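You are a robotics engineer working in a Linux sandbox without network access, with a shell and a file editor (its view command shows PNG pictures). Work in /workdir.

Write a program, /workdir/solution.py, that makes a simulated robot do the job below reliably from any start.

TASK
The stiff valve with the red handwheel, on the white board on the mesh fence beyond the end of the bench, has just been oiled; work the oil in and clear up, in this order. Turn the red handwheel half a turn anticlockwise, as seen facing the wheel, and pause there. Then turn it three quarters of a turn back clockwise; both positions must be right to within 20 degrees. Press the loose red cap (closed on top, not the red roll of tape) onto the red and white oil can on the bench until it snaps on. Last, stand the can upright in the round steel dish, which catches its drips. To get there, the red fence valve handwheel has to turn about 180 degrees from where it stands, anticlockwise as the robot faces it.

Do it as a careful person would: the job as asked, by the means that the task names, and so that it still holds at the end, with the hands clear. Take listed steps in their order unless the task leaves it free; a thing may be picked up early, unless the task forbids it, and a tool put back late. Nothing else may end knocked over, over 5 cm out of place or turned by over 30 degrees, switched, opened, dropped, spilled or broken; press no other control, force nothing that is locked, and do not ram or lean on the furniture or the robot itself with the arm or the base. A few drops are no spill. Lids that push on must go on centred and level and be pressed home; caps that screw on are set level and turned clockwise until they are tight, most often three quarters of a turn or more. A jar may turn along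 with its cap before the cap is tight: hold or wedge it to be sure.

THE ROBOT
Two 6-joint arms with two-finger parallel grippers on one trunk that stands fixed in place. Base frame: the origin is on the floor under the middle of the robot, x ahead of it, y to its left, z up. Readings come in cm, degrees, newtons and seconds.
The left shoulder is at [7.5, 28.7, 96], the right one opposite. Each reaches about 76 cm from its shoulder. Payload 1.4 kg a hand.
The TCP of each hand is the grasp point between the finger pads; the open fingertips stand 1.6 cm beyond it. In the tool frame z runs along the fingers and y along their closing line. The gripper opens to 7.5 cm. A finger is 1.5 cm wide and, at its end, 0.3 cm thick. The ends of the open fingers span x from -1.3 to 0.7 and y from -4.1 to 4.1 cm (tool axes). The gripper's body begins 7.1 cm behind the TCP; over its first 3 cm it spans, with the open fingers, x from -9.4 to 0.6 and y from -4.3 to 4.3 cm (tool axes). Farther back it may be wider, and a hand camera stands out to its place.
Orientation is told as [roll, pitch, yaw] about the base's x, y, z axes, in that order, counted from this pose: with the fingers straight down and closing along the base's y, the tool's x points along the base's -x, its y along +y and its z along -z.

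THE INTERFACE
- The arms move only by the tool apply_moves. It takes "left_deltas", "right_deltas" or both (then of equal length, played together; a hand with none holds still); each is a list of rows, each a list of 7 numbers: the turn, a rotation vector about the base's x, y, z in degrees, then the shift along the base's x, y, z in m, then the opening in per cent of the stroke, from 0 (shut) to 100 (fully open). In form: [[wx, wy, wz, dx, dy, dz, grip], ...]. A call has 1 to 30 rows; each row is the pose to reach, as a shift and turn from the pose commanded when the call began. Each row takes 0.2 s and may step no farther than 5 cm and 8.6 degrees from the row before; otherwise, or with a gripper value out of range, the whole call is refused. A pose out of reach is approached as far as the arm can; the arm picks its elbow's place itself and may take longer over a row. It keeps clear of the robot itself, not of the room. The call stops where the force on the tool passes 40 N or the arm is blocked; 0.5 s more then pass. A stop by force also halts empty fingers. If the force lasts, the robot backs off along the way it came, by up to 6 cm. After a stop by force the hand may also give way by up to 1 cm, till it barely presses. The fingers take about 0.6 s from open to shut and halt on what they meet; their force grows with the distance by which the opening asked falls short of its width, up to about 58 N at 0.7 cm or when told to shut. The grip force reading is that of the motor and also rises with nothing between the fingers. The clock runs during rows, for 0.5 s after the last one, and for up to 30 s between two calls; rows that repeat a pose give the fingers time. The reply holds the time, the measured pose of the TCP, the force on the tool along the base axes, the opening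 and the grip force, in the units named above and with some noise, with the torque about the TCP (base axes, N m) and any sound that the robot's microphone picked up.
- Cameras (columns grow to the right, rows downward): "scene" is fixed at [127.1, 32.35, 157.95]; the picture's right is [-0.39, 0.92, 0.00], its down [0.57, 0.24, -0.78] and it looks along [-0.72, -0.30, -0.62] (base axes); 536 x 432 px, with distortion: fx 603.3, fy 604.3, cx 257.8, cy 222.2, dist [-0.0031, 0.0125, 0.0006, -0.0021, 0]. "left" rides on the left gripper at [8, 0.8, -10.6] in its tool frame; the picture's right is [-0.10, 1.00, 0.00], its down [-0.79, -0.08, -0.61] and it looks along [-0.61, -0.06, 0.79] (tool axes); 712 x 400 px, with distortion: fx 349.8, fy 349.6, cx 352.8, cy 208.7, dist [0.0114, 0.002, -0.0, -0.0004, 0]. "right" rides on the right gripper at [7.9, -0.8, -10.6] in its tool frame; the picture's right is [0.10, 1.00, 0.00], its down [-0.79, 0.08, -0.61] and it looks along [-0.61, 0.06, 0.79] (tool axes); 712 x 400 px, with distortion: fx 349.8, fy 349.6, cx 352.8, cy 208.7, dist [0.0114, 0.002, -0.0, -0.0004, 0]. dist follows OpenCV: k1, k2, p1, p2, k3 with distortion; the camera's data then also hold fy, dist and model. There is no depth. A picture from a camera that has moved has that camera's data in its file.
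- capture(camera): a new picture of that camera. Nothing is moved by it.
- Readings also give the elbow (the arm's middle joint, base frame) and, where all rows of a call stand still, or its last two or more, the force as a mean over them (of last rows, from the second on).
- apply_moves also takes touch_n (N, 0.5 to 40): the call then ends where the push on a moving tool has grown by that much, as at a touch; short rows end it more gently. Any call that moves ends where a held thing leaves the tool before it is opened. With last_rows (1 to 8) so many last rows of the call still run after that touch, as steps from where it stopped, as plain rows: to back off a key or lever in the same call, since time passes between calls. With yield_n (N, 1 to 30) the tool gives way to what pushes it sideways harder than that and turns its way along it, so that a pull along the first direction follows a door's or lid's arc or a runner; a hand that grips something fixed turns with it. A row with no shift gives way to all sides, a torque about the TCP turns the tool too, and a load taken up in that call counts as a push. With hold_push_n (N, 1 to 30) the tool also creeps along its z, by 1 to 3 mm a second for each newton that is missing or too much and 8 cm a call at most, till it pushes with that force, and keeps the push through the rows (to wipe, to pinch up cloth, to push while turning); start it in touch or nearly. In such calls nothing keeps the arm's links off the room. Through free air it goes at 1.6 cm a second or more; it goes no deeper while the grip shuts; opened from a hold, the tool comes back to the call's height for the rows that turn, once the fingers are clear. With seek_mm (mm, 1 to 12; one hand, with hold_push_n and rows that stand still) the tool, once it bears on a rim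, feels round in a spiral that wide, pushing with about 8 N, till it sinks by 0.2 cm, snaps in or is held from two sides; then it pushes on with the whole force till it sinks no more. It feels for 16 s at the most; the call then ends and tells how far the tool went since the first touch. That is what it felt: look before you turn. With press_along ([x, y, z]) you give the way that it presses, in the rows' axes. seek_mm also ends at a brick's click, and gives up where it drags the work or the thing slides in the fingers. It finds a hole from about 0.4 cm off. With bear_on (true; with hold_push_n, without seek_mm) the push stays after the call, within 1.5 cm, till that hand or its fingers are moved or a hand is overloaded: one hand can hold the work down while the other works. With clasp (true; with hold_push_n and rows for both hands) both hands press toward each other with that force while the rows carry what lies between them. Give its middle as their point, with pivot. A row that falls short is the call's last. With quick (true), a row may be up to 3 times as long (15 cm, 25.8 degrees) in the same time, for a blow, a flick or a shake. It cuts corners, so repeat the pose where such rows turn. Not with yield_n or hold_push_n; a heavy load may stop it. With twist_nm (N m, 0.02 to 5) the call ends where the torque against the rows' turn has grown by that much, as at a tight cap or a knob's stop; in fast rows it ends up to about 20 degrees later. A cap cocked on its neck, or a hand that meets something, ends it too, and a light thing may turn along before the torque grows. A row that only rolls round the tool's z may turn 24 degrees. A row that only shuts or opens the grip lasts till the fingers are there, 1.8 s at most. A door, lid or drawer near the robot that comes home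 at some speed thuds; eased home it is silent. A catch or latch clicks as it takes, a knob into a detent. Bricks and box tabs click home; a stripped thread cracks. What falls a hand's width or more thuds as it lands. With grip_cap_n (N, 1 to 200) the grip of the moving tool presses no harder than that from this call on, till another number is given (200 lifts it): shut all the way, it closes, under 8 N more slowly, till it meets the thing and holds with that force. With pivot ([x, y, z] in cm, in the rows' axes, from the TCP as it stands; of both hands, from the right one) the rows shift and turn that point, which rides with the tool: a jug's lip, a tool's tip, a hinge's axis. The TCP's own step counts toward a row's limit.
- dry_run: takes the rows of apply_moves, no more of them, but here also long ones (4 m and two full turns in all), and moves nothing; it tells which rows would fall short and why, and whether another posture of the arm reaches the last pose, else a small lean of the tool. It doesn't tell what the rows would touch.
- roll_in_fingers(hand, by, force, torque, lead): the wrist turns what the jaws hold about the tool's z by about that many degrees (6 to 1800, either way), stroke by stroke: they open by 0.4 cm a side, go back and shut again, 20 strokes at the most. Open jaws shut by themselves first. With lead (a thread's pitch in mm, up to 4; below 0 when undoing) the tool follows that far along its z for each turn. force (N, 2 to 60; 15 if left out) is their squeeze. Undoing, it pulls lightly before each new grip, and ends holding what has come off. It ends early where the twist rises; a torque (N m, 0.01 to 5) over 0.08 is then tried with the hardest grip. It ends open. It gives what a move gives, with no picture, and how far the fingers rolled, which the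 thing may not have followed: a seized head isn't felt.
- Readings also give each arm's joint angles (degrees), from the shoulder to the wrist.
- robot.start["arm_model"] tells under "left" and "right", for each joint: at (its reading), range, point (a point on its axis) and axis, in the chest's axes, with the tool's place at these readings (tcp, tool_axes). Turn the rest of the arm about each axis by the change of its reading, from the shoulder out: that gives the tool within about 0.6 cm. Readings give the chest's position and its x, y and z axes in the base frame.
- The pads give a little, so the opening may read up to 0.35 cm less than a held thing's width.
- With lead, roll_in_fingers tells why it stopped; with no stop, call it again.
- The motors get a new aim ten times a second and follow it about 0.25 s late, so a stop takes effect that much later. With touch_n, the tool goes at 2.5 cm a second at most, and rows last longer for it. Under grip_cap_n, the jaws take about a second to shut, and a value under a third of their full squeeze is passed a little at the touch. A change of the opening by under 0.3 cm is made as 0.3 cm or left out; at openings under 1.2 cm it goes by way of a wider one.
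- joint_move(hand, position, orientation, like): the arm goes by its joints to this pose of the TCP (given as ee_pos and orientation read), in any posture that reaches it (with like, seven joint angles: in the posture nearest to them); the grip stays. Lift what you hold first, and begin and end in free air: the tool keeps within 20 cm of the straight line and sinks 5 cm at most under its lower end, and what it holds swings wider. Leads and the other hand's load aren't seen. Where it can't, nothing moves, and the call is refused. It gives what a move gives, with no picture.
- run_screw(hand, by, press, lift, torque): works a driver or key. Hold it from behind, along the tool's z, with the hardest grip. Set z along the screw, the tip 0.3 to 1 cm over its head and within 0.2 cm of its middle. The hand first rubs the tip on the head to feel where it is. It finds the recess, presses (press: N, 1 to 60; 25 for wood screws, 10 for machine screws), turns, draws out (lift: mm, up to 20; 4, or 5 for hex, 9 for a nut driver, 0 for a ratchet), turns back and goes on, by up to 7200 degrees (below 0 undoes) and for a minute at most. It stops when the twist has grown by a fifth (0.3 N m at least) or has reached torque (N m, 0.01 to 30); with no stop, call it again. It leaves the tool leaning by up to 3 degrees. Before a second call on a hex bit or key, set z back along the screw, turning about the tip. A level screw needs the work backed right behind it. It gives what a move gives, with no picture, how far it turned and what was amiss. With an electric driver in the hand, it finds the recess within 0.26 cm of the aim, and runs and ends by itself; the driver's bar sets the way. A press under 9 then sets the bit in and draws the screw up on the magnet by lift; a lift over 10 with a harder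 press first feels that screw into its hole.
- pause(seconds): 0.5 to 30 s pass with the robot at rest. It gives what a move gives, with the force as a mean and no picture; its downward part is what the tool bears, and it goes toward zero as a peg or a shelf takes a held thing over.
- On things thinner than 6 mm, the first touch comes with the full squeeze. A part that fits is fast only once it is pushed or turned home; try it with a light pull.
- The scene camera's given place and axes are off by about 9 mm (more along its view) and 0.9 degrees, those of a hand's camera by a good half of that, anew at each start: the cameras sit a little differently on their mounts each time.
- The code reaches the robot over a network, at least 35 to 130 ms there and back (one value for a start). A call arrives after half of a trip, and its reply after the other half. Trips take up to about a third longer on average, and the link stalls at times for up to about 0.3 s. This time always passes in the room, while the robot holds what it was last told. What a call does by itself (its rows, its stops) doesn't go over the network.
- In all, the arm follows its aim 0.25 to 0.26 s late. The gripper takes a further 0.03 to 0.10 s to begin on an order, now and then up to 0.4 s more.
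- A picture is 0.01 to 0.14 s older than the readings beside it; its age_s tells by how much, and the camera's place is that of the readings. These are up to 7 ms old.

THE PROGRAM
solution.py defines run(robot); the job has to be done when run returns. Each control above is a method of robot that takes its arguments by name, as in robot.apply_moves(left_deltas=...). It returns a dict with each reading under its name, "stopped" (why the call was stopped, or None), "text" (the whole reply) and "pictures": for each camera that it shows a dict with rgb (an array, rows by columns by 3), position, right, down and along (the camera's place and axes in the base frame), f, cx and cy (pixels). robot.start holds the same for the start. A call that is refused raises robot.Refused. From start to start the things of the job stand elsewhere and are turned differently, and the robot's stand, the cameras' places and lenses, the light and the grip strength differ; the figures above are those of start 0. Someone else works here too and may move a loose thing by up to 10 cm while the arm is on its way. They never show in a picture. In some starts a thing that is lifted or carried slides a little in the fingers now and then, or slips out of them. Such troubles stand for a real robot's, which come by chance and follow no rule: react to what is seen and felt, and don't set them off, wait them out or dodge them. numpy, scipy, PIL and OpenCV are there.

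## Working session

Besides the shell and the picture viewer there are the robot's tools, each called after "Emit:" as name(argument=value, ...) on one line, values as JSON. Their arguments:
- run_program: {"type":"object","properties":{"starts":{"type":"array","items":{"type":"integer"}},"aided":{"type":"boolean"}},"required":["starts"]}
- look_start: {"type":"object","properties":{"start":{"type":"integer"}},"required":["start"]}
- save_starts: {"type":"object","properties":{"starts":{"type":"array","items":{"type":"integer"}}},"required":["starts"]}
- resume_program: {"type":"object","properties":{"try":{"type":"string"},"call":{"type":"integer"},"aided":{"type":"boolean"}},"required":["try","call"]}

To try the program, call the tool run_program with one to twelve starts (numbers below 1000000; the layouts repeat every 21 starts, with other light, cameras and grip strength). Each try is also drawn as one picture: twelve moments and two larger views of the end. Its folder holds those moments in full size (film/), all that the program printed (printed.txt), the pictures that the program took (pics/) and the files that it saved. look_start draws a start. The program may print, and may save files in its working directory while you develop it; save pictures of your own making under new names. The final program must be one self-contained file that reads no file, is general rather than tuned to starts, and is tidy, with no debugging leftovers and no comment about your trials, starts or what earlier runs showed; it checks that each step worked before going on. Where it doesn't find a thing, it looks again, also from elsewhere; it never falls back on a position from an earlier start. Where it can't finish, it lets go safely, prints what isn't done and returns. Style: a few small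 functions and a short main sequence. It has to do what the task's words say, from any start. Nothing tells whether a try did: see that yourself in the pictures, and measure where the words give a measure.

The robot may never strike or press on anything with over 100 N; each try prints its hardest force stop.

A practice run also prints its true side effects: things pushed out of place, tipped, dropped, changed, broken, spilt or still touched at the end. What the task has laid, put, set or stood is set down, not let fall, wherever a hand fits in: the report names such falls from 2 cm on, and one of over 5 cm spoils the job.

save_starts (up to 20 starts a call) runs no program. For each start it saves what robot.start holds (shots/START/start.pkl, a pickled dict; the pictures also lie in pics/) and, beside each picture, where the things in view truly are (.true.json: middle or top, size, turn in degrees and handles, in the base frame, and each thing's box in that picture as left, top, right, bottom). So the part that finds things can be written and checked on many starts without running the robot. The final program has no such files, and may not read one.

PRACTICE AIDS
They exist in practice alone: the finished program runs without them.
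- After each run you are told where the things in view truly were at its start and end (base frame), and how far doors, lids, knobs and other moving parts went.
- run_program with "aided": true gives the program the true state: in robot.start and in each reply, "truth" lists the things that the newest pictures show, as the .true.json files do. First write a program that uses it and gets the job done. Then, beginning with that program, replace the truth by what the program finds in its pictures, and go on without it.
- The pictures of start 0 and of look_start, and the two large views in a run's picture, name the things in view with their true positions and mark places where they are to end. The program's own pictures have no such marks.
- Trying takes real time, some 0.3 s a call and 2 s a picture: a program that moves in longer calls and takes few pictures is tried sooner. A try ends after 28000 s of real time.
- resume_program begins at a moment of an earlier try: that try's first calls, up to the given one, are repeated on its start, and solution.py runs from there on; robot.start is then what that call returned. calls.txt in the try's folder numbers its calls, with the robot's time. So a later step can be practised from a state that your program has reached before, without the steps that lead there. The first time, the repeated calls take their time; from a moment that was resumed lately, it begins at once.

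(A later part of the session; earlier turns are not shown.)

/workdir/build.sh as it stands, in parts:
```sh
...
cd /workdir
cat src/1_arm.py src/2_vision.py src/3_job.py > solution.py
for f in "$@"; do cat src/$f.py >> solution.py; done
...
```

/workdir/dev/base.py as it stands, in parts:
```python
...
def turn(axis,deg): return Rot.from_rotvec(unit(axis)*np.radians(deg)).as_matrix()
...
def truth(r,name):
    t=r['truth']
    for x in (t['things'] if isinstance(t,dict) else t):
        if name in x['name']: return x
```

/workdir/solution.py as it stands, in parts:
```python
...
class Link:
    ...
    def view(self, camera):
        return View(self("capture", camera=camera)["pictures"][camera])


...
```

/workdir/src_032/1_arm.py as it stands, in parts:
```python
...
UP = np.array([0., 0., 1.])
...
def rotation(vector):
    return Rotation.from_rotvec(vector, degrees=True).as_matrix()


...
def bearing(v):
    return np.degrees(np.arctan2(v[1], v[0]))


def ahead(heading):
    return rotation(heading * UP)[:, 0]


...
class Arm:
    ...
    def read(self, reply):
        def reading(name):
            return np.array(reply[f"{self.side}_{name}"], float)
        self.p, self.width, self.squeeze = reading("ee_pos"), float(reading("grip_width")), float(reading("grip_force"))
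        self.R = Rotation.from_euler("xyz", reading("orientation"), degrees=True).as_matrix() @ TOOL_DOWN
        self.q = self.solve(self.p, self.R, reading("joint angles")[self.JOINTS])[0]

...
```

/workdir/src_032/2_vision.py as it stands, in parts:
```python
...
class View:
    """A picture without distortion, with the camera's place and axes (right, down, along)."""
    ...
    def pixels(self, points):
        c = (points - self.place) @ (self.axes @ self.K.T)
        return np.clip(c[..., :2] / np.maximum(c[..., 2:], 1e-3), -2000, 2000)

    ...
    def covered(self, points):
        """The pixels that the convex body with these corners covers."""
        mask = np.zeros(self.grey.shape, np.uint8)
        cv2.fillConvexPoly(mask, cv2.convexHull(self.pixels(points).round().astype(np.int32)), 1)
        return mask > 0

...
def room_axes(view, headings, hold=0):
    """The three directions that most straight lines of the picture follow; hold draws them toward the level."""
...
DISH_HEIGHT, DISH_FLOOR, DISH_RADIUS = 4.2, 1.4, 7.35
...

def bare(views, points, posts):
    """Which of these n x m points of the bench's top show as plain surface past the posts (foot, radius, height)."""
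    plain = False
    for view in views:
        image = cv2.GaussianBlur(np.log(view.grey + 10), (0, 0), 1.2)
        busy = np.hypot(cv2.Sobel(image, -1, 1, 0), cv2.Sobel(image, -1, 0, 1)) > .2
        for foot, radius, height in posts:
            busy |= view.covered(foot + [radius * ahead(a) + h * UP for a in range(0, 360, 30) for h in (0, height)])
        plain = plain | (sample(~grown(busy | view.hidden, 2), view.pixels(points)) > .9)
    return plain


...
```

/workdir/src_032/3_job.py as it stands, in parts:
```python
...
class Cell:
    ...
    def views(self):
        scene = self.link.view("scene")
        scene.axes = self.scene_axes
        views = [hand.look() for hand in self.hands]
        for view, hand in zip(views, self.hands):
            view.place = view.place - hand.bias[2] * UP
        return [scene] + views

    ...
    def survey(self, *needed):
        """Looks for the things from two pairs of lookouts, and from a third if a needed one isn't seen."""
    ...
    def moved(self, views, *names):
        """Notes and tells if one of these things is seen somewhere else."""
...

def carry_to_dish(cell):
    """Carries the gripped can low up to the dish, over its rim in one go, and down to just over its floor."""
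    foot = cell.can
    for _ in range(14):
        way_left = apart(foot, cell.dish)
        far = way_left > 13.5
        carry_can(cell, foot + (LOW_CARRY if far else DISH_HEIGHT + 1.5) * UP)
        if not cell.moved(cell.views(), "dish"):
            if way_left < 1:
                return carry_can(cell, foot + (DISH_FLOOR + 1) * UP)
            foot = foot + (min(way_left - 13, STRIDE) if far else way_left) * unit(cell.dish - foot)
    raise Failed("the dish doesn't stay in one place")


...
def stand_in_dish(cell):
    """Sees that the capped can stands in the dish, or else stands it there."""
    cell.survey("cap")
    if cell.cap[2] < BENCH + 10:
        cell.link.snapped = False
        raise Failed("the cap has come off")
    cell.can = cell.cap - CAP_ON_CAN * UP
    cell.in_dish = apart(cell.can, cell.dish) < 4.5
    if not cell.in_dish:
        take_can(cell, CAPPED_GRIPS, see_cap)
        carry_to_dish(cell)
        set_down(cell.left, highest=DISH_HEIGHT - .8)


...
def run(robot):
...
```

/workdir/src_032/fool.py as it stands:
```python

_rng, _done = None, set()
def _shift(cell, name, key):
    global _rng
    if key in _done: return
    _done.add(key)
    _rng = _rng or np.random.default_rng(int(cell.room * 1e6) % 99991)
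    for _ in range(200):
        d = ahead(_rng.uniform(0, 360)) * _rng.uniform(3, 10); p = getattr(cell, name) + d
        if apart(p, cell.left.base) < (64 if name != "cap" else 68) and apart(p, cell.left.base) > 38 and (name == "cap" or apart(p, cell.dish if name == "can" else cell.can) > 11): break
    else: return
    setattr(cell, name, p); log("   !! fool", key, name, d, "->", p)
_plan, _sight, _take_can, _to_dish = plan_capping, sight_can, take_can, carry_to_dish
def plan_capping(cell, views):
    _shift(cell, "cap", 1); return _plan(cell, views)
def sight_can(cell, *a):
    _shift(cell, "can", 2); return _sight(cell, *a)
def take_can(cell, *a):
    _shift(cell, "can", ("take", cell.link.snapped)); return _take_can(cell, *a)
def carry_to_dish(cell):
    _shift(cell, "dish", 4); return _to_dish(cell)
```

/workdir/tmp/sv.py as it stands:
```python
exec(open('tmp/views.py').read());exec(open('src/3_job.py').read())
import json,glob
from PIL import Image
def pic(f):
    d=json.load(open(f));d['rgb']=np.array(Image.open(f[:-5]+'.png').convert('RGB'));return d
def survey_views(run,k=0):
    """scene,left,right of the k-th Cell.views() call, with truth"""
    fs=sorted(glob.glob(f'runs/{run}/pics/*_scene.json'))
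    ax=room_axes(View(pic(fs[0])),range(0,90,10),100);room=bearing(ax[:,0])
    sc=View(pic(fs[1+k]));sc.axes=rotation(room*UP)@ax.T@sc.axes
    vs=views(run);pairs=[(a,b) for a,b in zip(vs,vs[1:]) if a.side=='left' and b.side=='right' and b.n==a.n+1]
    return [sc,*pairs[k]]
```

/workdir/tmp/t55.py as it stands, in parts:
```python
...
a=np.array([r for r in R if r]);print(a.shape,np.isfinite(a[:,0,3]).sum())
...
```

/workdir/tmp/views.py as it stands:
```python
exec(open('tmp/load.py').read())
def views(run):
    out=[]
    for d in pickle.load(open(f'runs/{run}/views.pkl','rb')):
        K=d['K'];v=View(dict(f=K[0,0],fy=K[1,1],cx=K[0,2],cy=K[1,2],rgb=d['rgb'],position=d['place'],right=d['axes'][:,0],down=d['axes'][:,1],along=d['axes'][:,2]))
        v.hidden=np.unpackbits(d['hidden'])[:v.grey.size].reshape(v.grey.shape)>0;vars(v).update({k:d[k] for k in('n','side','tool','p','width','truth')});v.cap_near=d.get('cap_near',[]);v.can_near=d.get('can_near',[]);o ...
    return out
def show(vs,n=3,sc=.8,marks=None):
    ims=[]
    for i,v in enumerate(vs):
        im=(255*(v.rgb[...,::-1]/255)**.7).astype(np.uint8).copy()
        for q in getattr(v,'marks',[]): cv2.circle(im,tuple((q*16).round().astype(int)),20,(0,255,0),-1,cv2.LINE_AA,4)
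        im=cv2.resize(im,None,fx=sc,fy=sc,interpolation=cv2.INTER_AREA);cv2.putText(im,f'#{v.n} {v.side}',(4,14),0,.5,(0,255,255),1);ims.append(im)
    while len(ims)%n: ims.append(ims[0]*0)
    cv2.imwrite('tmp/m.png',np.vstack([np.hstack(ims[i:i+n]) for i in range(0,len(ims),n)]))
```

View /workdir/runs/032_start92/film.png

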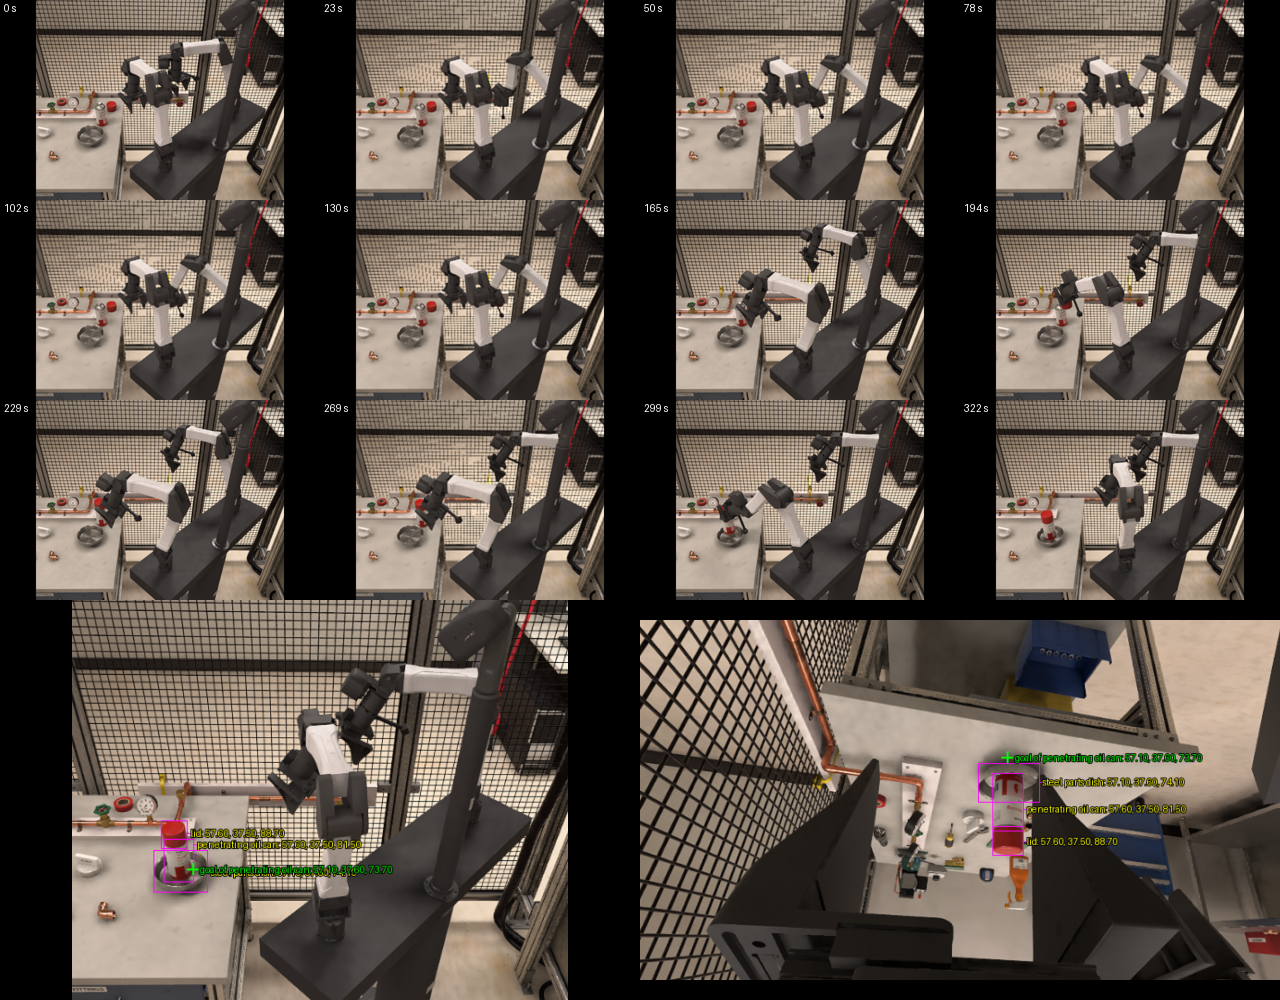

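Emit:
run_program(starts=[103,104,105,106,107,108,109,110,111,2113,35017,480221])

```text
start 103: the program ran to its end; ended at 316 s after 287 calls; force stops 0; side effects: none; picture: runs/033_start103/film.png
truly, at the start (base frame, cm): red fence valve handwheel middle [40.9, -31.3, 68.4], turned to 360.0 degrees (shut 0.0, open 1440.0); penetrating oil can middle [60.0, 20.1, 80.1], turned 127.0 degrees; steel parts dish middle [43.6, 31.6, 74.1], turned 178.0 degrees; red tie tab middle [52.5, -33.1, 76.9], turned to -0.0 degrees (shut 0.0, open 25.0); lid middle [66.5, 8.5, 74.3], turned 135.0 degrees
truly, at the end (base frame, cm): red fence valve handwheel middle [40.9, -31.3, 68.4], turned to 267.2 degrees (shut 0.0, open 1440.0); penetrating oil can middle [44.3, 31.8, 81.5], turned 141.0 degrees; steel parts dish middle [43.6, 31.6, 74.1], turned 178.0 degrees; lid middle [44.3, 31.8, 88.7], turned 138.0 degrees
truly, parts that move: red fence valve handwheel turns from 0 (shut) to 1440 (open) degrees: 360 at the start, 267.2 to 541.8 on the way, 267.2 at the end; red tie tab turns from 0 (shut) to 25 (open) degrees: -0 at the start, -0 to -0 on the way, -0 at the end; yellow cable tie tail turns from 0 (shut) to 30 (open) degrees: -0 at the start, -0 to -0 on the way, -0 at the end; green bench valve handwheel turns from 0 (shut) to 1440 (open) degrees: 0 at the start, 0 to 0 on the way, 0 at the end; fittings drawer slides from 0 (shut) to 340 (open) mm: 0 at the start, 0 to 0 on the way, 0 at the end
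Setback in standing the can in the dish: the can has slid in the fingers.
All done.

start 104: the program ran to its end; ended at 372 s after 328 calls; force stops 0; side effects: none; picture: runs/033_start104/film.png
truly, at the start (base frame, cm): red fence valve handwheel middle [44.5, -34.8, 68.4], turned to 360.0 degrees (shut 0.0, open 1440.0); penetrating oil can middle [64.4, 11.9, 80.1], turned 135.0 degrees; steel parts dish middle [57.7, 33.4, 74.1], turned 125.0 degrees
truly, at the end (base frame, cm): red fence valve handwheel middle [44.5, -34.8, 68.4], turned to 268.7 degrees (shut 0.0, open 1440.0); penetrating oil can middle [56.1, 31.7, 81.5], turned 157.0 degrees; steel parts dish middle [57.7, 33.4, 74.1], turned 125.0 degrees; lid middle [56.1, 31.7, 88.7], turned 158.0 degrees
truly, parts that move: red fence valve handwheel turns from 0 (shut) to 1440 (open) degrees: 360 at the start, 268.7 to 539.8 on the way, 268.7 at the end; red tie tab turns from 0 (shut) to 25 (open) degrees: -0 at the start, -0 to -0 on the way, -0 at the end; yellow cable tie tail turns from 0 (shut) to 30 (open) degrees: -0 at the start, -0 to -0 on the way, -0 at the end; green bench valve handwheel turns from 0 (shut) to 1440 (open) degrees: 0 at the start, 0 to 0 on the way, 0 at the end; fittings drawer slides from 0 (shut) to 340 (open) mm: 0 at the start, 0 to 0 on the way, 0 at the end; relief valve ring slides from 0 (shut) to 6 (open) mm: -0 at the start, -0 to -0 on the way, -0 at the end
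Setback in standing the can in the dish: things have been moved.
All done.

start 105: the program ran to its end; ended at 279 s after 233 calls; force stops 0; side effects: none; picture: runs/033_start105/film.png
truly, at the start (base frame, cm): red fence valve handwheel middle [44.5, -41.9, 68.4], turned to 360.0 degrees (shut 0.0, open 1440.0); penetrating oil can middle [57.3, 8.3, 80.1], turned 115.0 degrees; steel parts dish middle [47.7, 17.3, 74.1], turned 135.0 degrees; red tie tab middle [56.1, -43.7, 76.9], turned to -0.0 degrees (shut 0.0, open 25.0)
truly, at the end (base frame, cm): red fence valve handwheel middle [44.5, -41.9, 68.4], turned to 267.8 degrees (shut 0.0, open 1440.0); penetrating oil can middle [47.5, 17.9, 81.5], turned 122.0 degrees; steel parts dish middle [47.7, 17.3, 74.1], turned 135.0 degrees; lid middle [47.5, 17.9, 88.7], turned 156.0 degrees
truly, parts that move: red fence valve handwheel turns from 0 (shut) to 1440 (open) degrees: 360 at the start, 267.8 to 541 on the way, 267.8 at the end; red tie tab turns from 0 (shut) to 25 (open) degrees: -0 at the start, -0 to -0 on the way, -0 at the end; yellow cable tie tail turns from 0 (shut) to 30 (open) degrees: -0 at the start, -0 to -0 on the way, -0 at the end; green bench valve handwheel turns from 0 (shut) to 1440 (open) degrees: 0 at the start, 0 to 0 on the way, 0 at the end
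All done.

start 106: the program ran to its end; ended at 284 s after 239 calls; force stops 0; side effects: none; picture: runs/033_start106/film.png
truly, at the start (base frame, cm): red fence valve handwheel middle [44.5, -27.8, 68.4], turned to 360.0 degrees (shut 0.0, open 1440.0); penetrating oil can middle [64.4, 31.3, 80.1], turned -114.0 degrees; steel parts dish middle [45.8, 33.7, 74.1], turned -46.0 degrees; red tie tab middle [56.1, -29.5, 76.9], turned to -0.0 degrees (shut 0.0, open 25.0)
truly, at the end (base frame, cm): red fence valve handwheel middle [44.5, -27.8, 68.4], turned to 268.7 degrees (shut 0.0, open 1440.0); penetrating oil can middle [46.1, 33.5, 81.5], turned -109.0 degrees; steel parts dish middle [45.8, 33.7, 74.1], turned -46.0 degrees; lid middle [46.1, 33.5, 88.7], turned 155.0 degrees; red tie tab middle [56.1, -29.5, 76.9], turned to -0.0 degrees (shut 0.0, open 25.0)
truly, parts that move: red fence valve handwheel turns from 0 (shut) to 1440 (open) degrees: 360 at the start, 268.7 to 540.7 on the way, 268.7 at the end; red tie tab turns from 0 (shut) to 25 (open) degrees: -0 at the start, -0 to -0 on the way, -0 at the end; yellow cable tie tail turns from 0 (shut) to 30 (open) degrees: -0 at the start, -0 to -0 on the way, -0 at the end; green bench valve handwheel turns from 0 (shut) to 1440 (open) degrees: 0 at the start, 0 to 0 on the way, 0 at the end; fittings drawer slides from 0 (shut) to 340 (open) mm: 0 at the start, 0 to 0 on the way, 0 at the end
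All done.

start 107: the program ran to its end; ended at 332 s after 282 calls; force stops 0; side effects: none; picture: runs/033_start107/film.png
truly, at the start (base frame, cm): red fence valve handwheel middle [40.9, -38.4, 68.4], turned to 360.0 degrees (shut 0.0, open 1440.0); penetrating oil can middle [57.2, 11.1, 80.1], turned -42.0 degrees; steel parts dish middle [52.8, 28.3, 74.1], turned -56.0 degrees; red tie tab middle [52.5, -40.2, 76.9], turned to -0.0 degrees (shut 0.0, open 25.0)
truly, at the end (base frame, cm): red fence valve handwheel middle [40.9, -38.4, 68.4], turned to 268.0 degrees (shut 0.0, open 1440.0); penetrating oil can middle [53.0, 27.9, 81.5], turned -22.0 degrees; steel parts dish middle [52.8, 28.3, 74.1], turned -56.0 degrees; lid middle [53.0, 27.9, 88.7], turned 137.0 degrees
truly, parts that move: red fence valve handwheel turns from 0 (shut) to 1440 (open) degrees: 360 at the start, 268 to 541.7 on the way, 268 at the end; red tie tab turns from 0 (shut) to 25 (open) degrees: -0 at the start, -0 to -0 on the way, -0 at the end; yellow cable tie tail turns from 0 (shut) to 30 (open) degrees: -0 at the start, -0 to -0 on the way, -0 at the end; green bench valve handwheel turns from 0 (shut) to 1440 (open) degrees: 0 at the start, 0 to 0 on the way, 0 at the end
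All done.

start 108: the program ran to its end; ended at 324 s after 278 calls; force stops 0; side effects: none; picture: runs/033_start108/film.png
truly, at the start (base frame, cm): red fence valve handwheel middle [44.5, -34.8, 68.4], turned to 360.0 degrees (shut 0.0, open 1440.0); penetrating oil can middle [60.5, 15.5, 80.1], turned -113.0 degrees; steel parts dish middle [48.2, 31.2, 74.1], turned 101.0 degrees
truly, at the end (base frame, cm): red fence valve handwheel middle [44.5, -34.8, 68.4], turned to 268.6 degrees (shut 0.0, open 1440.0); penetrating oil can middle [48.8, 31.3, 81.5], turned -95.0 degrees; steel parts dish middle [48.2, 31.2, 74.1], turned 101.0 degrees; lid middle [48.8, 31.3, 88.7], turned 159.0 degrees
truly, parts that move: red fence valve handwheel turns from 0 (shut) to 1440 (open) degrees: 360 at the start, 268.6 to 540.6 on the way, 268.6 at the end; red tie tab turns from 0 (shut) to 25 (open) degrees: -0 at the start, -0 to -0 on the way, -0 at the end; yellow cable tie tail turns from 0 (shut) to 30 (open) degrees: -0 at the start, -0 to -0 on the way, -0 at the end; green bench valve handwheel turns from 0 (shut) to 1440 (open) degrees: 0 at the start, 0 to 0 on the way, 0 at the end; fittings drawer slides from 0 (shut) to 340 (open) mm: 0 at the start, 0 to 0 on the way, 0 at the end
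All done.

start 109: the program ran to its end; ended at 340 s after 296 calls; force stops 0; side effects: none; picture: runs/033_start109/film.png
truly, at the start (base frame, cm): red fence valve handwheel middle [44.5, -34.8, 68.4], turned to 360.0 degrees (shut 0.0, open 1440.0); penetrating oil can middle [65.1, 11.2, 80.1], turned 135.0 degrees; steel parts dish middle [53.1, 36.3, 74.1], turned -22.0 degrees
truly, at the end (base frame, cm): red fence valve handwheel middle [44.5, -34.8, 68.4], turned to 268.6 degrees (shut 0.0, open 1440.0); penetrating oil can middle [53.0, 36.2, 81.5], turned 157.0 degrees; steel parts dish middle [53.1, 36.3, 74.1], turned -22.0 degrees; lid middle [53.0, 36.2, 88.7], turned 160.0 degrees
truly, parts that move: red fence valve handwheel turns from 0 (shut) to 1440 (open) degrees: 360 at the start, 268.6 to 540.7 on the way, 268.6 at the end; red tie tab turns from 0 (shut) to 25 (open) degrees: -0 at the start, -0 to -0 on the way, -0 at the end; yellow cable tie tail turns from 0 (shut) to 30 (open) degrees: -0 at the start, -0 to -0 on the way, -0 at the end; green bench valve handwheel turns from 0 (shut) to 1440 (open) degrees: 0 at the start, 0 to 0 on the way, 0 at the end; fittings drawer slides from 0 (shut) to 340 (open) mm: 0 at the start, 0 to 0 on the way, 0 at the end
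All done.

start 110: the program ran to its end; ended at 279 s after 237 calls; force stops 0; side effects: none; picture: runs/033_start110/film.png
truly, at the start (base frame, cm): red fence valve handwheel middle [44.5, -27.8, 68.4], turned to 360.0 degrees (shut 0.0, open 1440.0); penetrating oil can middle [62.3, 26.4, 80.1], turned -33.0 degrees; steel parts dish middle [51.9, 43.6, 74.1], turned -104.0 degrees; red tie tab middle [56.1, -29.5, 76.9], turned to -0.0 degrees (shut 0.0, open 25.0)
truly, at the end (base frame, cm): red fence valve handwheel middle [44.5, -27.8, 68.4], turned to 267.6 degrees (shut 0.0, open 1440.0); penetrating oil can middle [52.1, 43.4, 81.5], turned -13.0 degrees; steel parts dish middle [51.9, 43.6, 74.1], turned -104.0 degrees; lid middle [52.1, 43.4, 88.7], turned 166.0 degrees
truly, parts that move: red fence valve handwheel turns from 0 (shut) to 1440 (open) degrees: 360 at the start, 267.6 to 541.8 on the way, 267.6 at the end; red tie tab turns from 0 (shut) to 25 (open) degrees: -0 at the start, -0 to -0 on the way, -0 at the end; yellow cable tie tail turns from 0 (shut) to 30 (open) degrees: -0 at the start, -0 to -0 on the way, -0 at the end; green bench valve handwheel turns from 0 (shut) to 1440 (open) degrees: 0 at the start, 0 to 0 on the way, 0 at the end; fittings drawer slides from 0 (shut) to 340 (open) mm: 0 at the start, 0 to 0 on the way, 0 at the end
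All done.

start 111: the program ran to its end; ended at 317 s after 283 calls; force stops 0; side effects: none; picture: runs/033_start111/film.png
truly, at the start (base frame, cm): red fence valve handwheel middle [40.9, -31.3, 68.4], turned to 360.0 degrees (shut 0.0, open 1440.0); penetrating oil can middle [60.5, 15.8, 80.1], turned 135.0 degrees; steel parts dish middle [48.8, 25.9, 74.1], turned -50.0 degrees; red tie tab middle [52.5, -33.1, 76.9], turned to -0.0 degrees (shut 0.0, open 25.0); lid middle [66.5, 8.5, 74.3], turned 135.0 degrees
truly, at the end (base frame, cm): red fence valve handwheel middle [40.9, -31.3, 68.4], turned to 267.0 degrees (shut 0.0, open 1440.0); penetrating oil can middle [48.9, 25.8, 81.5], turned 144.0 degrees; steel parts dish middle [48.8, 25.9, 74.1], turned -50.0 degrees; lid middle [48.9, 25.8, 88.7], turned 138.0 degrees
truly, parts that move: red fence valve handwheel turns from 0 (shut) to 1440 (open) degrees: 360 at the start, 267 to 541.1 on the way, 267 at the end; red tie tab turns from 0 (shut) to 25 (open) degrees: -0 at the start, -0 to -0 on the way, -0 at the end; yellow cable tie tail turns from 0 (shut) to 30 (open) degrees: -0 at the start, -0 to -0 on the way, -0 at the end; green bench valve handwheel turns from 0 (shut) to 1440 (open) degrees: 0 at the start, 0 to 0 on the way, 0 at the end; fittings drawer slides from 0 (shut) to 340 (open) mm: 0 at the start, 0 to 0 on the way, 0 at the end
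All done.

start 2113: the program ran to its end; ended at 267 s after 235 calls; force stops 0; side effects: none; picture: runs/033_start2113/film.png
truly, at the start (base frame, cm): red fence valve handwheel middle [40.9, -38.4, 68.4], turned to 360.0 degrees (shut 0.0, open 1440.0); penetrating oil can middle [57.0, 19.2, 80.1], turned -151.0 degrees; steel parts dish middle [47.0, 32.2, 74.1], turned 61.0 degrees; red tie tab middle [52.5, -40.2, 76.9], turned to -0.0 degrees (shut 0.0, open 25.0); lid middle [66.5, 1.4, 74.3], turned 135.0 degrees
truly, at the end (base frame, cm): red fence valve handwheel middle [40.9, -38.4, 68.4], turned to 267.5 degrees (shut 0.0, open 1440.0); penetrating oil can middle [47.5, 32.1, 81.5], turned -136.0 degrees; steel parts dish middle [47.0, 32.2, 74.1], turned 61.0 degrees; lid middle [47.5, 32.1, 88.7], turned 163.0 degrees
truly, parts that move: red fence valve handwheel turns from 0 (shut) to 1440 (open) degrees: 360 at the start, 267.5 to 541.2 on the way, 267.5 at the end; red tie tab turns from 0 (shut) to 25 (open) degrees: -0 at the start, -0 to -0 on the way, -0 at the end; yellow cable tie tail turns from 0 (shut) to 30 (open) degrees: -0 at the start, -0 to -0 on the way, -0 at the end; green bench valve handwheel turns from 0 (shut) to 1440 (open) degrees: 0 at the start, 0 to 0 on the way, 0 at the end
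All done.

start 35017: the program ran to its end; ended at 265 s after 237 calls; force stops 0; side effects: none; picture: runs/033_start35017/film.png
truly, at the start (base frame, cm): red fence valve handwheel middle [40.9, -31.3, 68.4], turned to 360.0 degrees (shut 0.0, open 1440.0); penetrating oil can middle [48.8, 20.8, 80.1], turned -46.0 degrees; steel parts dish middle [49.6, 41.6, 74.1], turned -78.0 degrees
truly, at the end (base frame, cm): red fence valve handwheel middle [40.9, -31.3, 68.4], turned to 266.5 degrees (shut 0.0, open 1440.0); penetrating oil can middle [48.7, 40.6, 81.5], turned -21.0 degrees; steel parts dish middle [49.6, 41.6, 74.1], turned -78.0 degrees; lid middle [48.7, 40.6, 88.7], turned 158.0 degrees
truly, parts that move: red fence valve handwheel turns from 0 (shut) to 1440 (open) degrees: 360 at the start, 266.5 to 542.3 on the way, 266.5 at the end; yellow cable tie tail turns from 0 (shut) to 30 (open) degrees: -0 at the start, -0 to -0 on the way, -0 at the end; red tie tab turns from 0 (shut) to 25 (open) degrees: -0 at the start, -0 to -0 on the way, -0 at the end; green bench valve handwheel turns from 0 (shut) to 1440 (open) degrees: 0 at the start, 0 to 0 on the way, 0 at the end
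All done.

start 480221: the program ran to its end; ended at 350 s after 299 calls; force stops 0; side effects: none; picture: runs/033_start480221/film.png
truly, at the start (base frame, cm): red fence valve handwheel middle [40.9, -31.3, 68.4], turned to 360.0 degrees (shut 0.0, open 1440.0); penetrating oil can middle [61.2, 15.2, 80.1], turned 135.0 degrees; steel parts dish middle [50.3, 29.9, 74.1], turned -27.0 degrees; red tie tab middle [52.5, -33.1, 76.9], turned to -0.0 degrees (shut 0.0, open 25.0)
truly, at the end (base frame, cm): red fence valve handwheel middle [40.9, -31.3, 68.4], turned to 267.2 degrees (shut 0.0, open 1440.0); penetrating oil can middle [50.1, 29.9, 81.5], turned 148.0 degrees; steel parts dish middle [50.3, 29.9, 74.1], turned -27.0 degrees; lid middle [50.1, 29.9, 88.7], turned 153.0 degrees
truly, parts that move: red fence valve handwheel turns from 0 (shut) to 1440 (open) degrees: 360 at the start, 267.2 to 540.4 on the way, 267.2 at the end; red tie tab turns from 0 (shut) to 25 (open) degrees: -0 at the start, -0 to -0 on the way, -0 at the end; yellow cable tie tail turns from 0 (shut) to 30 (open) degrees: -0 at the start, -0 to -0 on the way, -0 at the end; green bench valve handwheel turns from 0 (shut) to 1440 (open) degrees: 0 at the start, 0 to 0 on the way, 0 at the end; fittings drawer slides from 0 (shut) to 340 (open) mm: 0 at the start, 0 to 0 on the way, 0 at the end
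Setback in standing the can in the dish: things have been moved.
All done.
```

```bash
cd /workdir; cat > tmp/t58.py <<'E'
import glob,re,numpy as np
np.set_printoptions(precision=1,suppress=True)
def vec(s): return np.array([float(x) for x in s.replace(',',' ').split()])
for f in sorted(glob.glob('runs/029*/log.txt')+glob.glob('runs/030*/log.txt')):
    t=open(f).read()
    if 'snap' not in t: continue
    s=f[5:-8]+' ';last=None
    for l in t[t.index('snap'):].split('\n'):
        m=re.search(r'#(\d+) find (cap|can) -> (\[.*?\]|None).*can=\[(.*?)\]',l)
        if m:
            s+=('| ' if m[1]!=last else '')+m[2]+(' - ' if m[3]=='None' else '%4.1f,%4.1f '%tuple((vec(m[3][1:-1])-vec(m[4]))[:2]));last=m[1]
    print(s)
E
python tmp/t58.py
```

```text
029_start63 | cap 0.2,-0.6 can 0.6,-0.3 | can 0.9,-0.2 | cap 1.0, 0.4 can 1.3, 0.8 
029_start64 | cap-0.1,-0.2 can-0.0, 0.3 | can 0.2, 1.1 | cap 0.8,-0.1 can 1.0,-0.2 
029_start65 | cap 0.4,-0.7 can 0.7,-0.5 | can 0.7,-0.3 | cap 0.8,-0.1 can 1.1,-0.1 
029_start67 | cap 0.3, 0.5 can 0.6, 1.1 | can 0.6, 1.8 | cap 1.0, 2.2 can 1.4, 2.0 
029_start68 | cap-0.0,-0.2 can 0.2, 0.3 | can 0.0, 0.1 | cap 0.8, 0.5 can 1.0, 0.5 
029_start70 | cap-0.2, 0.1 can 0.2, 0.8 | can 0.1, 0.6 | cap 0.4, 0.5 can 0.3,-0.3 
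029_start71 | cap 0.2,-0.1 can 0.5, 0.7 | can 0.7, 1.3 | cap 1.9,-0.7 can 2.1,-0.2 
029_start72 | cap 0.2,-0.3 can 0.6,-0.4 | can 0.4,-1.5 | cap 1.0,-0.1 can 1.0,-0.2 
029_start73 | cap 0.4, 0.2 can 0.3, 0.5 | can 0.1, 0.2 | cap 0.3, 0.6 can 0.5, 1.0 
029_start90 | cap 0.3, 0.4 can 0.1, 0.5 | can 0.6, 0.6 | cap 0.7, 0.4 can 0.6, 0.6 
030_start66 | cap 0.4, 0.0 can 0.6, 0.2 | can 0.8, 0.9 | cap 1.1, 0.3 can 1.1, 0.7 
030_start74 | cap 0.0,-0.2 can 0.3,-0.2 | can 0.5, 0.4 | cap-0.0,-0.1 can 0.2,-0.3 | can 0.5, 0.4 | cap 0.9, 0.1 can 1.1, 0.2 
030_start75 | cap 0.4, 0.6 can 0.7, 0.8 | can 0.6, 1.0 | cap 0.8, 0.8 can 1.1, 0.7 
030_start76 | cap-0.2, 0.0 can 0.0, 0.1 | can 0.1, 0.6 | cap 0.8,-0.0 can 0.6, 0.1 
030_start77 | cap 0.1, 0.6 can-0.5, 0.9 | can 0.0, 2.9 | cap 0.8, 0.9 can 1.5, 0.5 
030_start78 | cap 0.3,-0.4 can 0.5,-0.2 | can-0.1,-0.7 | cap-0.6,-1.6 can - 
030_start79 | cap-0.1,-0.2 can 0.0,-0.0 | can 0.1, 0.0 | cap 0.2,-0.3 can - 
030_start80 | cap-0.4,-0.2 can-0.1,-0.2 | can-1.2,-0.2 | cap-0.0,-0.0 can 0.2, 0.2 
030_start81 | cap-0.7, 0.1 can-0.2, 0.2 | can-0.8,-0.2 | cap-0.1, 0.2 can 0.1, 0.2 
030_start82 | cap-0.2,-0.3 can-0.0,-0.2 | can-0.2,-1.0 | cap-0.0,-0.3 can 1.0, 0.2 
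030_start83 | cap 0.0, 0.3 can 0.0, 0.4 | can 0.0, 1.9 | cap 1.0,-0.0 can 1.0,-0.2 
030_start90 | cap 0.1, 0.5 can-0.0, 0.9 | can 0.4, 1.5 | cap 0.7, 0.4 can 0.6, 0.5 
```

```bash
cd /workdir; cat > tmp/t59.py <<'E'
exec(open('tmp/sv.py').read())
from multiprocessing import Pool
def ncc(a,b,foot,shift=None):
    mask=a.covered(foot+[8.5*ahead(t)+h*UP for t in range(0,360,30) for h in (0,DISH_HEIGHT)])&~a.hidden
    if mask.sum()<200: return np.nan
    g=b.grey
    if shift is not None:
        d=a.pixels(foot+shift)-a.pixels(foot);g=cv2.warpAffine(g,np.float32([[1,0,d[0]],[0,1,d[1]]]),g.shape[::-1],borderMode=cv2.BORDER_REPLICATE)
    return np.corrcoef(a.grey[mask],g[mask])[0,1]
def one(run):
    fs=sorted(glob.glob(f'runs/{run}/pics/*_scene.json'));ax=room_axes(View(pic(fs[0])),range(0,90,10),100);turn=rotation(bearing(ax[:,0])*UP)@ax.T
    vs=views(run);pairs=[(a,b) for a,b in zip(vs,vs[1:]) if a.side=='left' and b.side=='right' and b.n==a.n+1]
    if len(pairs)!=len(fs)-1 or not pairs: return run
    S=[]
    for f in fs[1:]: v=View(pic(f));v.axes=turn@v.axes;S.append(v)
    out=run[4:]+' ';before=None
    for s,(l,r) in zip(S,pairs):
        if np.linalg.norm(l.p-[30,16,104])<2: before=s,r
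        elif l.width<7 and 'cap' in l.truth and l.truth['cap']['centre'][2]>88.9 and abs(l.truth['cap']['centre'][2]-l.truth['can']['centre'][2]-7.2)<.3:
            foot=np.array(l.truth['dish']['centre'])*[1,1,0]+72*UP
            sh=max(np.nanmax([ncc(a,b,foot,2.5*ahead(t)) for a,b in zip(before,(s,r))]) for t in range(0,360,45))
            out+='| %.2f %.2f (%.2f) '%(ncc(before[0],s,foot),ncc(before[1],r,foot),sh)
    return out
runs=[r.split('/')[1] for pat in sys.argv[1:] for r in sorted(glob.glob(f'runs/{pat}*/views.pkl')) if r!='runs/029_start66/views.pkl']
with Pool(2) as P: print('\n'.join(P.map(one,runs)))
E
python tmp/t59.py 029 030 | sed 's/ 0\./ ./g; s/(0\./(./g'
```

```text
start63 | .37 .95 (.55) | .39 .60 (.45) 
start64 | .41 .98 (.47) | .31 .96 (.43) | .18 .96 (.43) | .36 .85 (.47) 
start65 | .91 .80 (.45) | .78 .93 (.41) | .75 .88 (.47) | .44 .65 (.38) 
start67 | .92 .92 (.54) | .94 .93 (.49) | .57 .74 (.51) 
start68 | .98 .78 (.38) | .98 .95 (.44) | .91 .94 (.45) | .48 .91 (.49) 
start70 | .64 .81 (.40) | .72 .96 (.41) | .47 .85 (.41) 
start71 | .98 .88 (.54) | .98 .88 (.54) | .96 .96 (.54) | .75 .64 (.51) 
start72 | .94 .81 (.38) | .94 .87 (.36) | .81 .70 (.42) 
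start73 | .99 .74 (.48) | .99 .68 (.51) | .98 .23 (.42) | .61 .42 (.34) 
start90 | .85 .95 (.46) | .31 .63 (.47) 
start66 | .46 .95 (.37) | .35 .97 (.35) | .44 .75 (.38) 
start74 | .96 .67 (.38) | .95 .86 (.44) | .95 .96 (.41) | .50 .73 (.50) 
start75 | .97 .90 (.52) | .87 .70 (.36) | .50 .63 (.35) 
start76 | .98 .74 (.37) | .98 .90 (.38) | .71 .74 (.36) 
start77 | .43 .96 (.54) | .38 .93 (.51) | .51 .62 (.45) 
start78 | .97 .91 (.53) | .98 .45 (.44) | .58 .52 (.50) 
start79 | .98 .85 (.48) | .98 .75 (.49) | .98 .82 (.49) | .30 .70 (.32) 
start80 | .88 .96 (.53) | .78 .96 (.52) | .75 .96 (.47) | .50 .78 (.47) 
start81 | .57 .76 (.32) | .36 .89 (.50) | .60 .95 (.39) | .34 .80 (.45) 
start82 | .93 .93 (.44) | .87 .96 (.38) | .91 .96 (.46) | .46 .70 (.37) 
start83 | 1.00 .89 (.53) | .99 .70 (.48) | .54 .70 (.52) 
start90 | .11 .96 (.41) | .22 .92 (.43) | .32 .58 (.41) 
```

```bash
cd /workdir; python - <<'E'
def sub(f,a,b):
    s=open(f).read(); assert s.count(a)==1,(f,a,s.count(a)); open(f,'w').write(s.replace(a,b))
V,J='src/2_vision.py','src/3_job.py'
sub(V,'''def bare(views, points, posts):
    """Which of these n x m points of the bench's top show as plain surface past the posts (foot, radius, height)."""
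''','''def post_pixels(view, foot, radius, height):
    """The pixels that an upright cylinder covers."""
    return view.covered(foot + [radius * ahead(a) + h * UP for a in range(0, 360, 30) for h in (0, height)])


def alike(before, now, post):
    """Whether two pictures from one place show the same where this post (foot, radius, height) stands."""
    mask = post_pixels(before, *post) & ~before.hidden
    return mask.sum() > 200 and np.corrcoef(before.grey[mask], now.grey[mask])[0, 1] > .6


def bare(views, points, posts):
    """Which of these n x m points of the bench's top show as plain surface past the posts."""
''')
sub(V,'''        for foot, radius, height in posts:
            busy |= view.covered(foot + [radius * ahead(a) + h * UP for a in range(0, 360, 30) for h in (0, height)])
''','''        for post in posts:
            busy |= post_pixels(view, *post)
''')
sub(J,'''def carry_to_dish(cell):
''','''def dish_stays(cell, before):
    """Whether the dish is still in its place, by the scene camera and the resting right hand; notes a new one."""
    now, post = cell.views(), (cell.dish, DISH_RADIUS + 1, DISH_HEIGHT)
    return any(alike(before[i], now[i], post) for i in (-3, -1)) or not cell.moved(now, "dish")


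def carry_to_dish(cell, views):
''')
sub(J,'if not cell.moved(cell.views(), "dish"):','if dish_stays(cell, views):')
sub(J,'''    cell.survey("cap")
''','''    views = cell.survey("cap")
''')
sub(J,'        carry_to_dish(cell)','        carry_to_dish(cell, views)')
sub('src/fool.py','''def carry_to_dish(cell):
    _shift(cell, "dish", 4); return _to_dish(cell)''','')
E
./build.sh; awk 'length>120{print FILENAME": "FNR": "length}' src/[123]*.py; python -m pyflakes solution.py 2>&1 | head
```

```text
1166 solution.py
src/1_arm.py: 156: 122
src/2_vision.py: 9: 125
src/2_vision.py: 85: 121
src/2_vision.py: 97: 126
src/2_vision.py: 194: 124
src/2_vision.py: 291: 130
src/2_vision.py: 300: 133
src/2_vision.py: 407: 131
src/3_job.py: 61: 121
src/3_job.py: 164: 122
src/3_job.py: 170: 126
src/3_job.py: 198: 124
src/3_job.py: 201: 122
python3.13: No module named pyflakes
```

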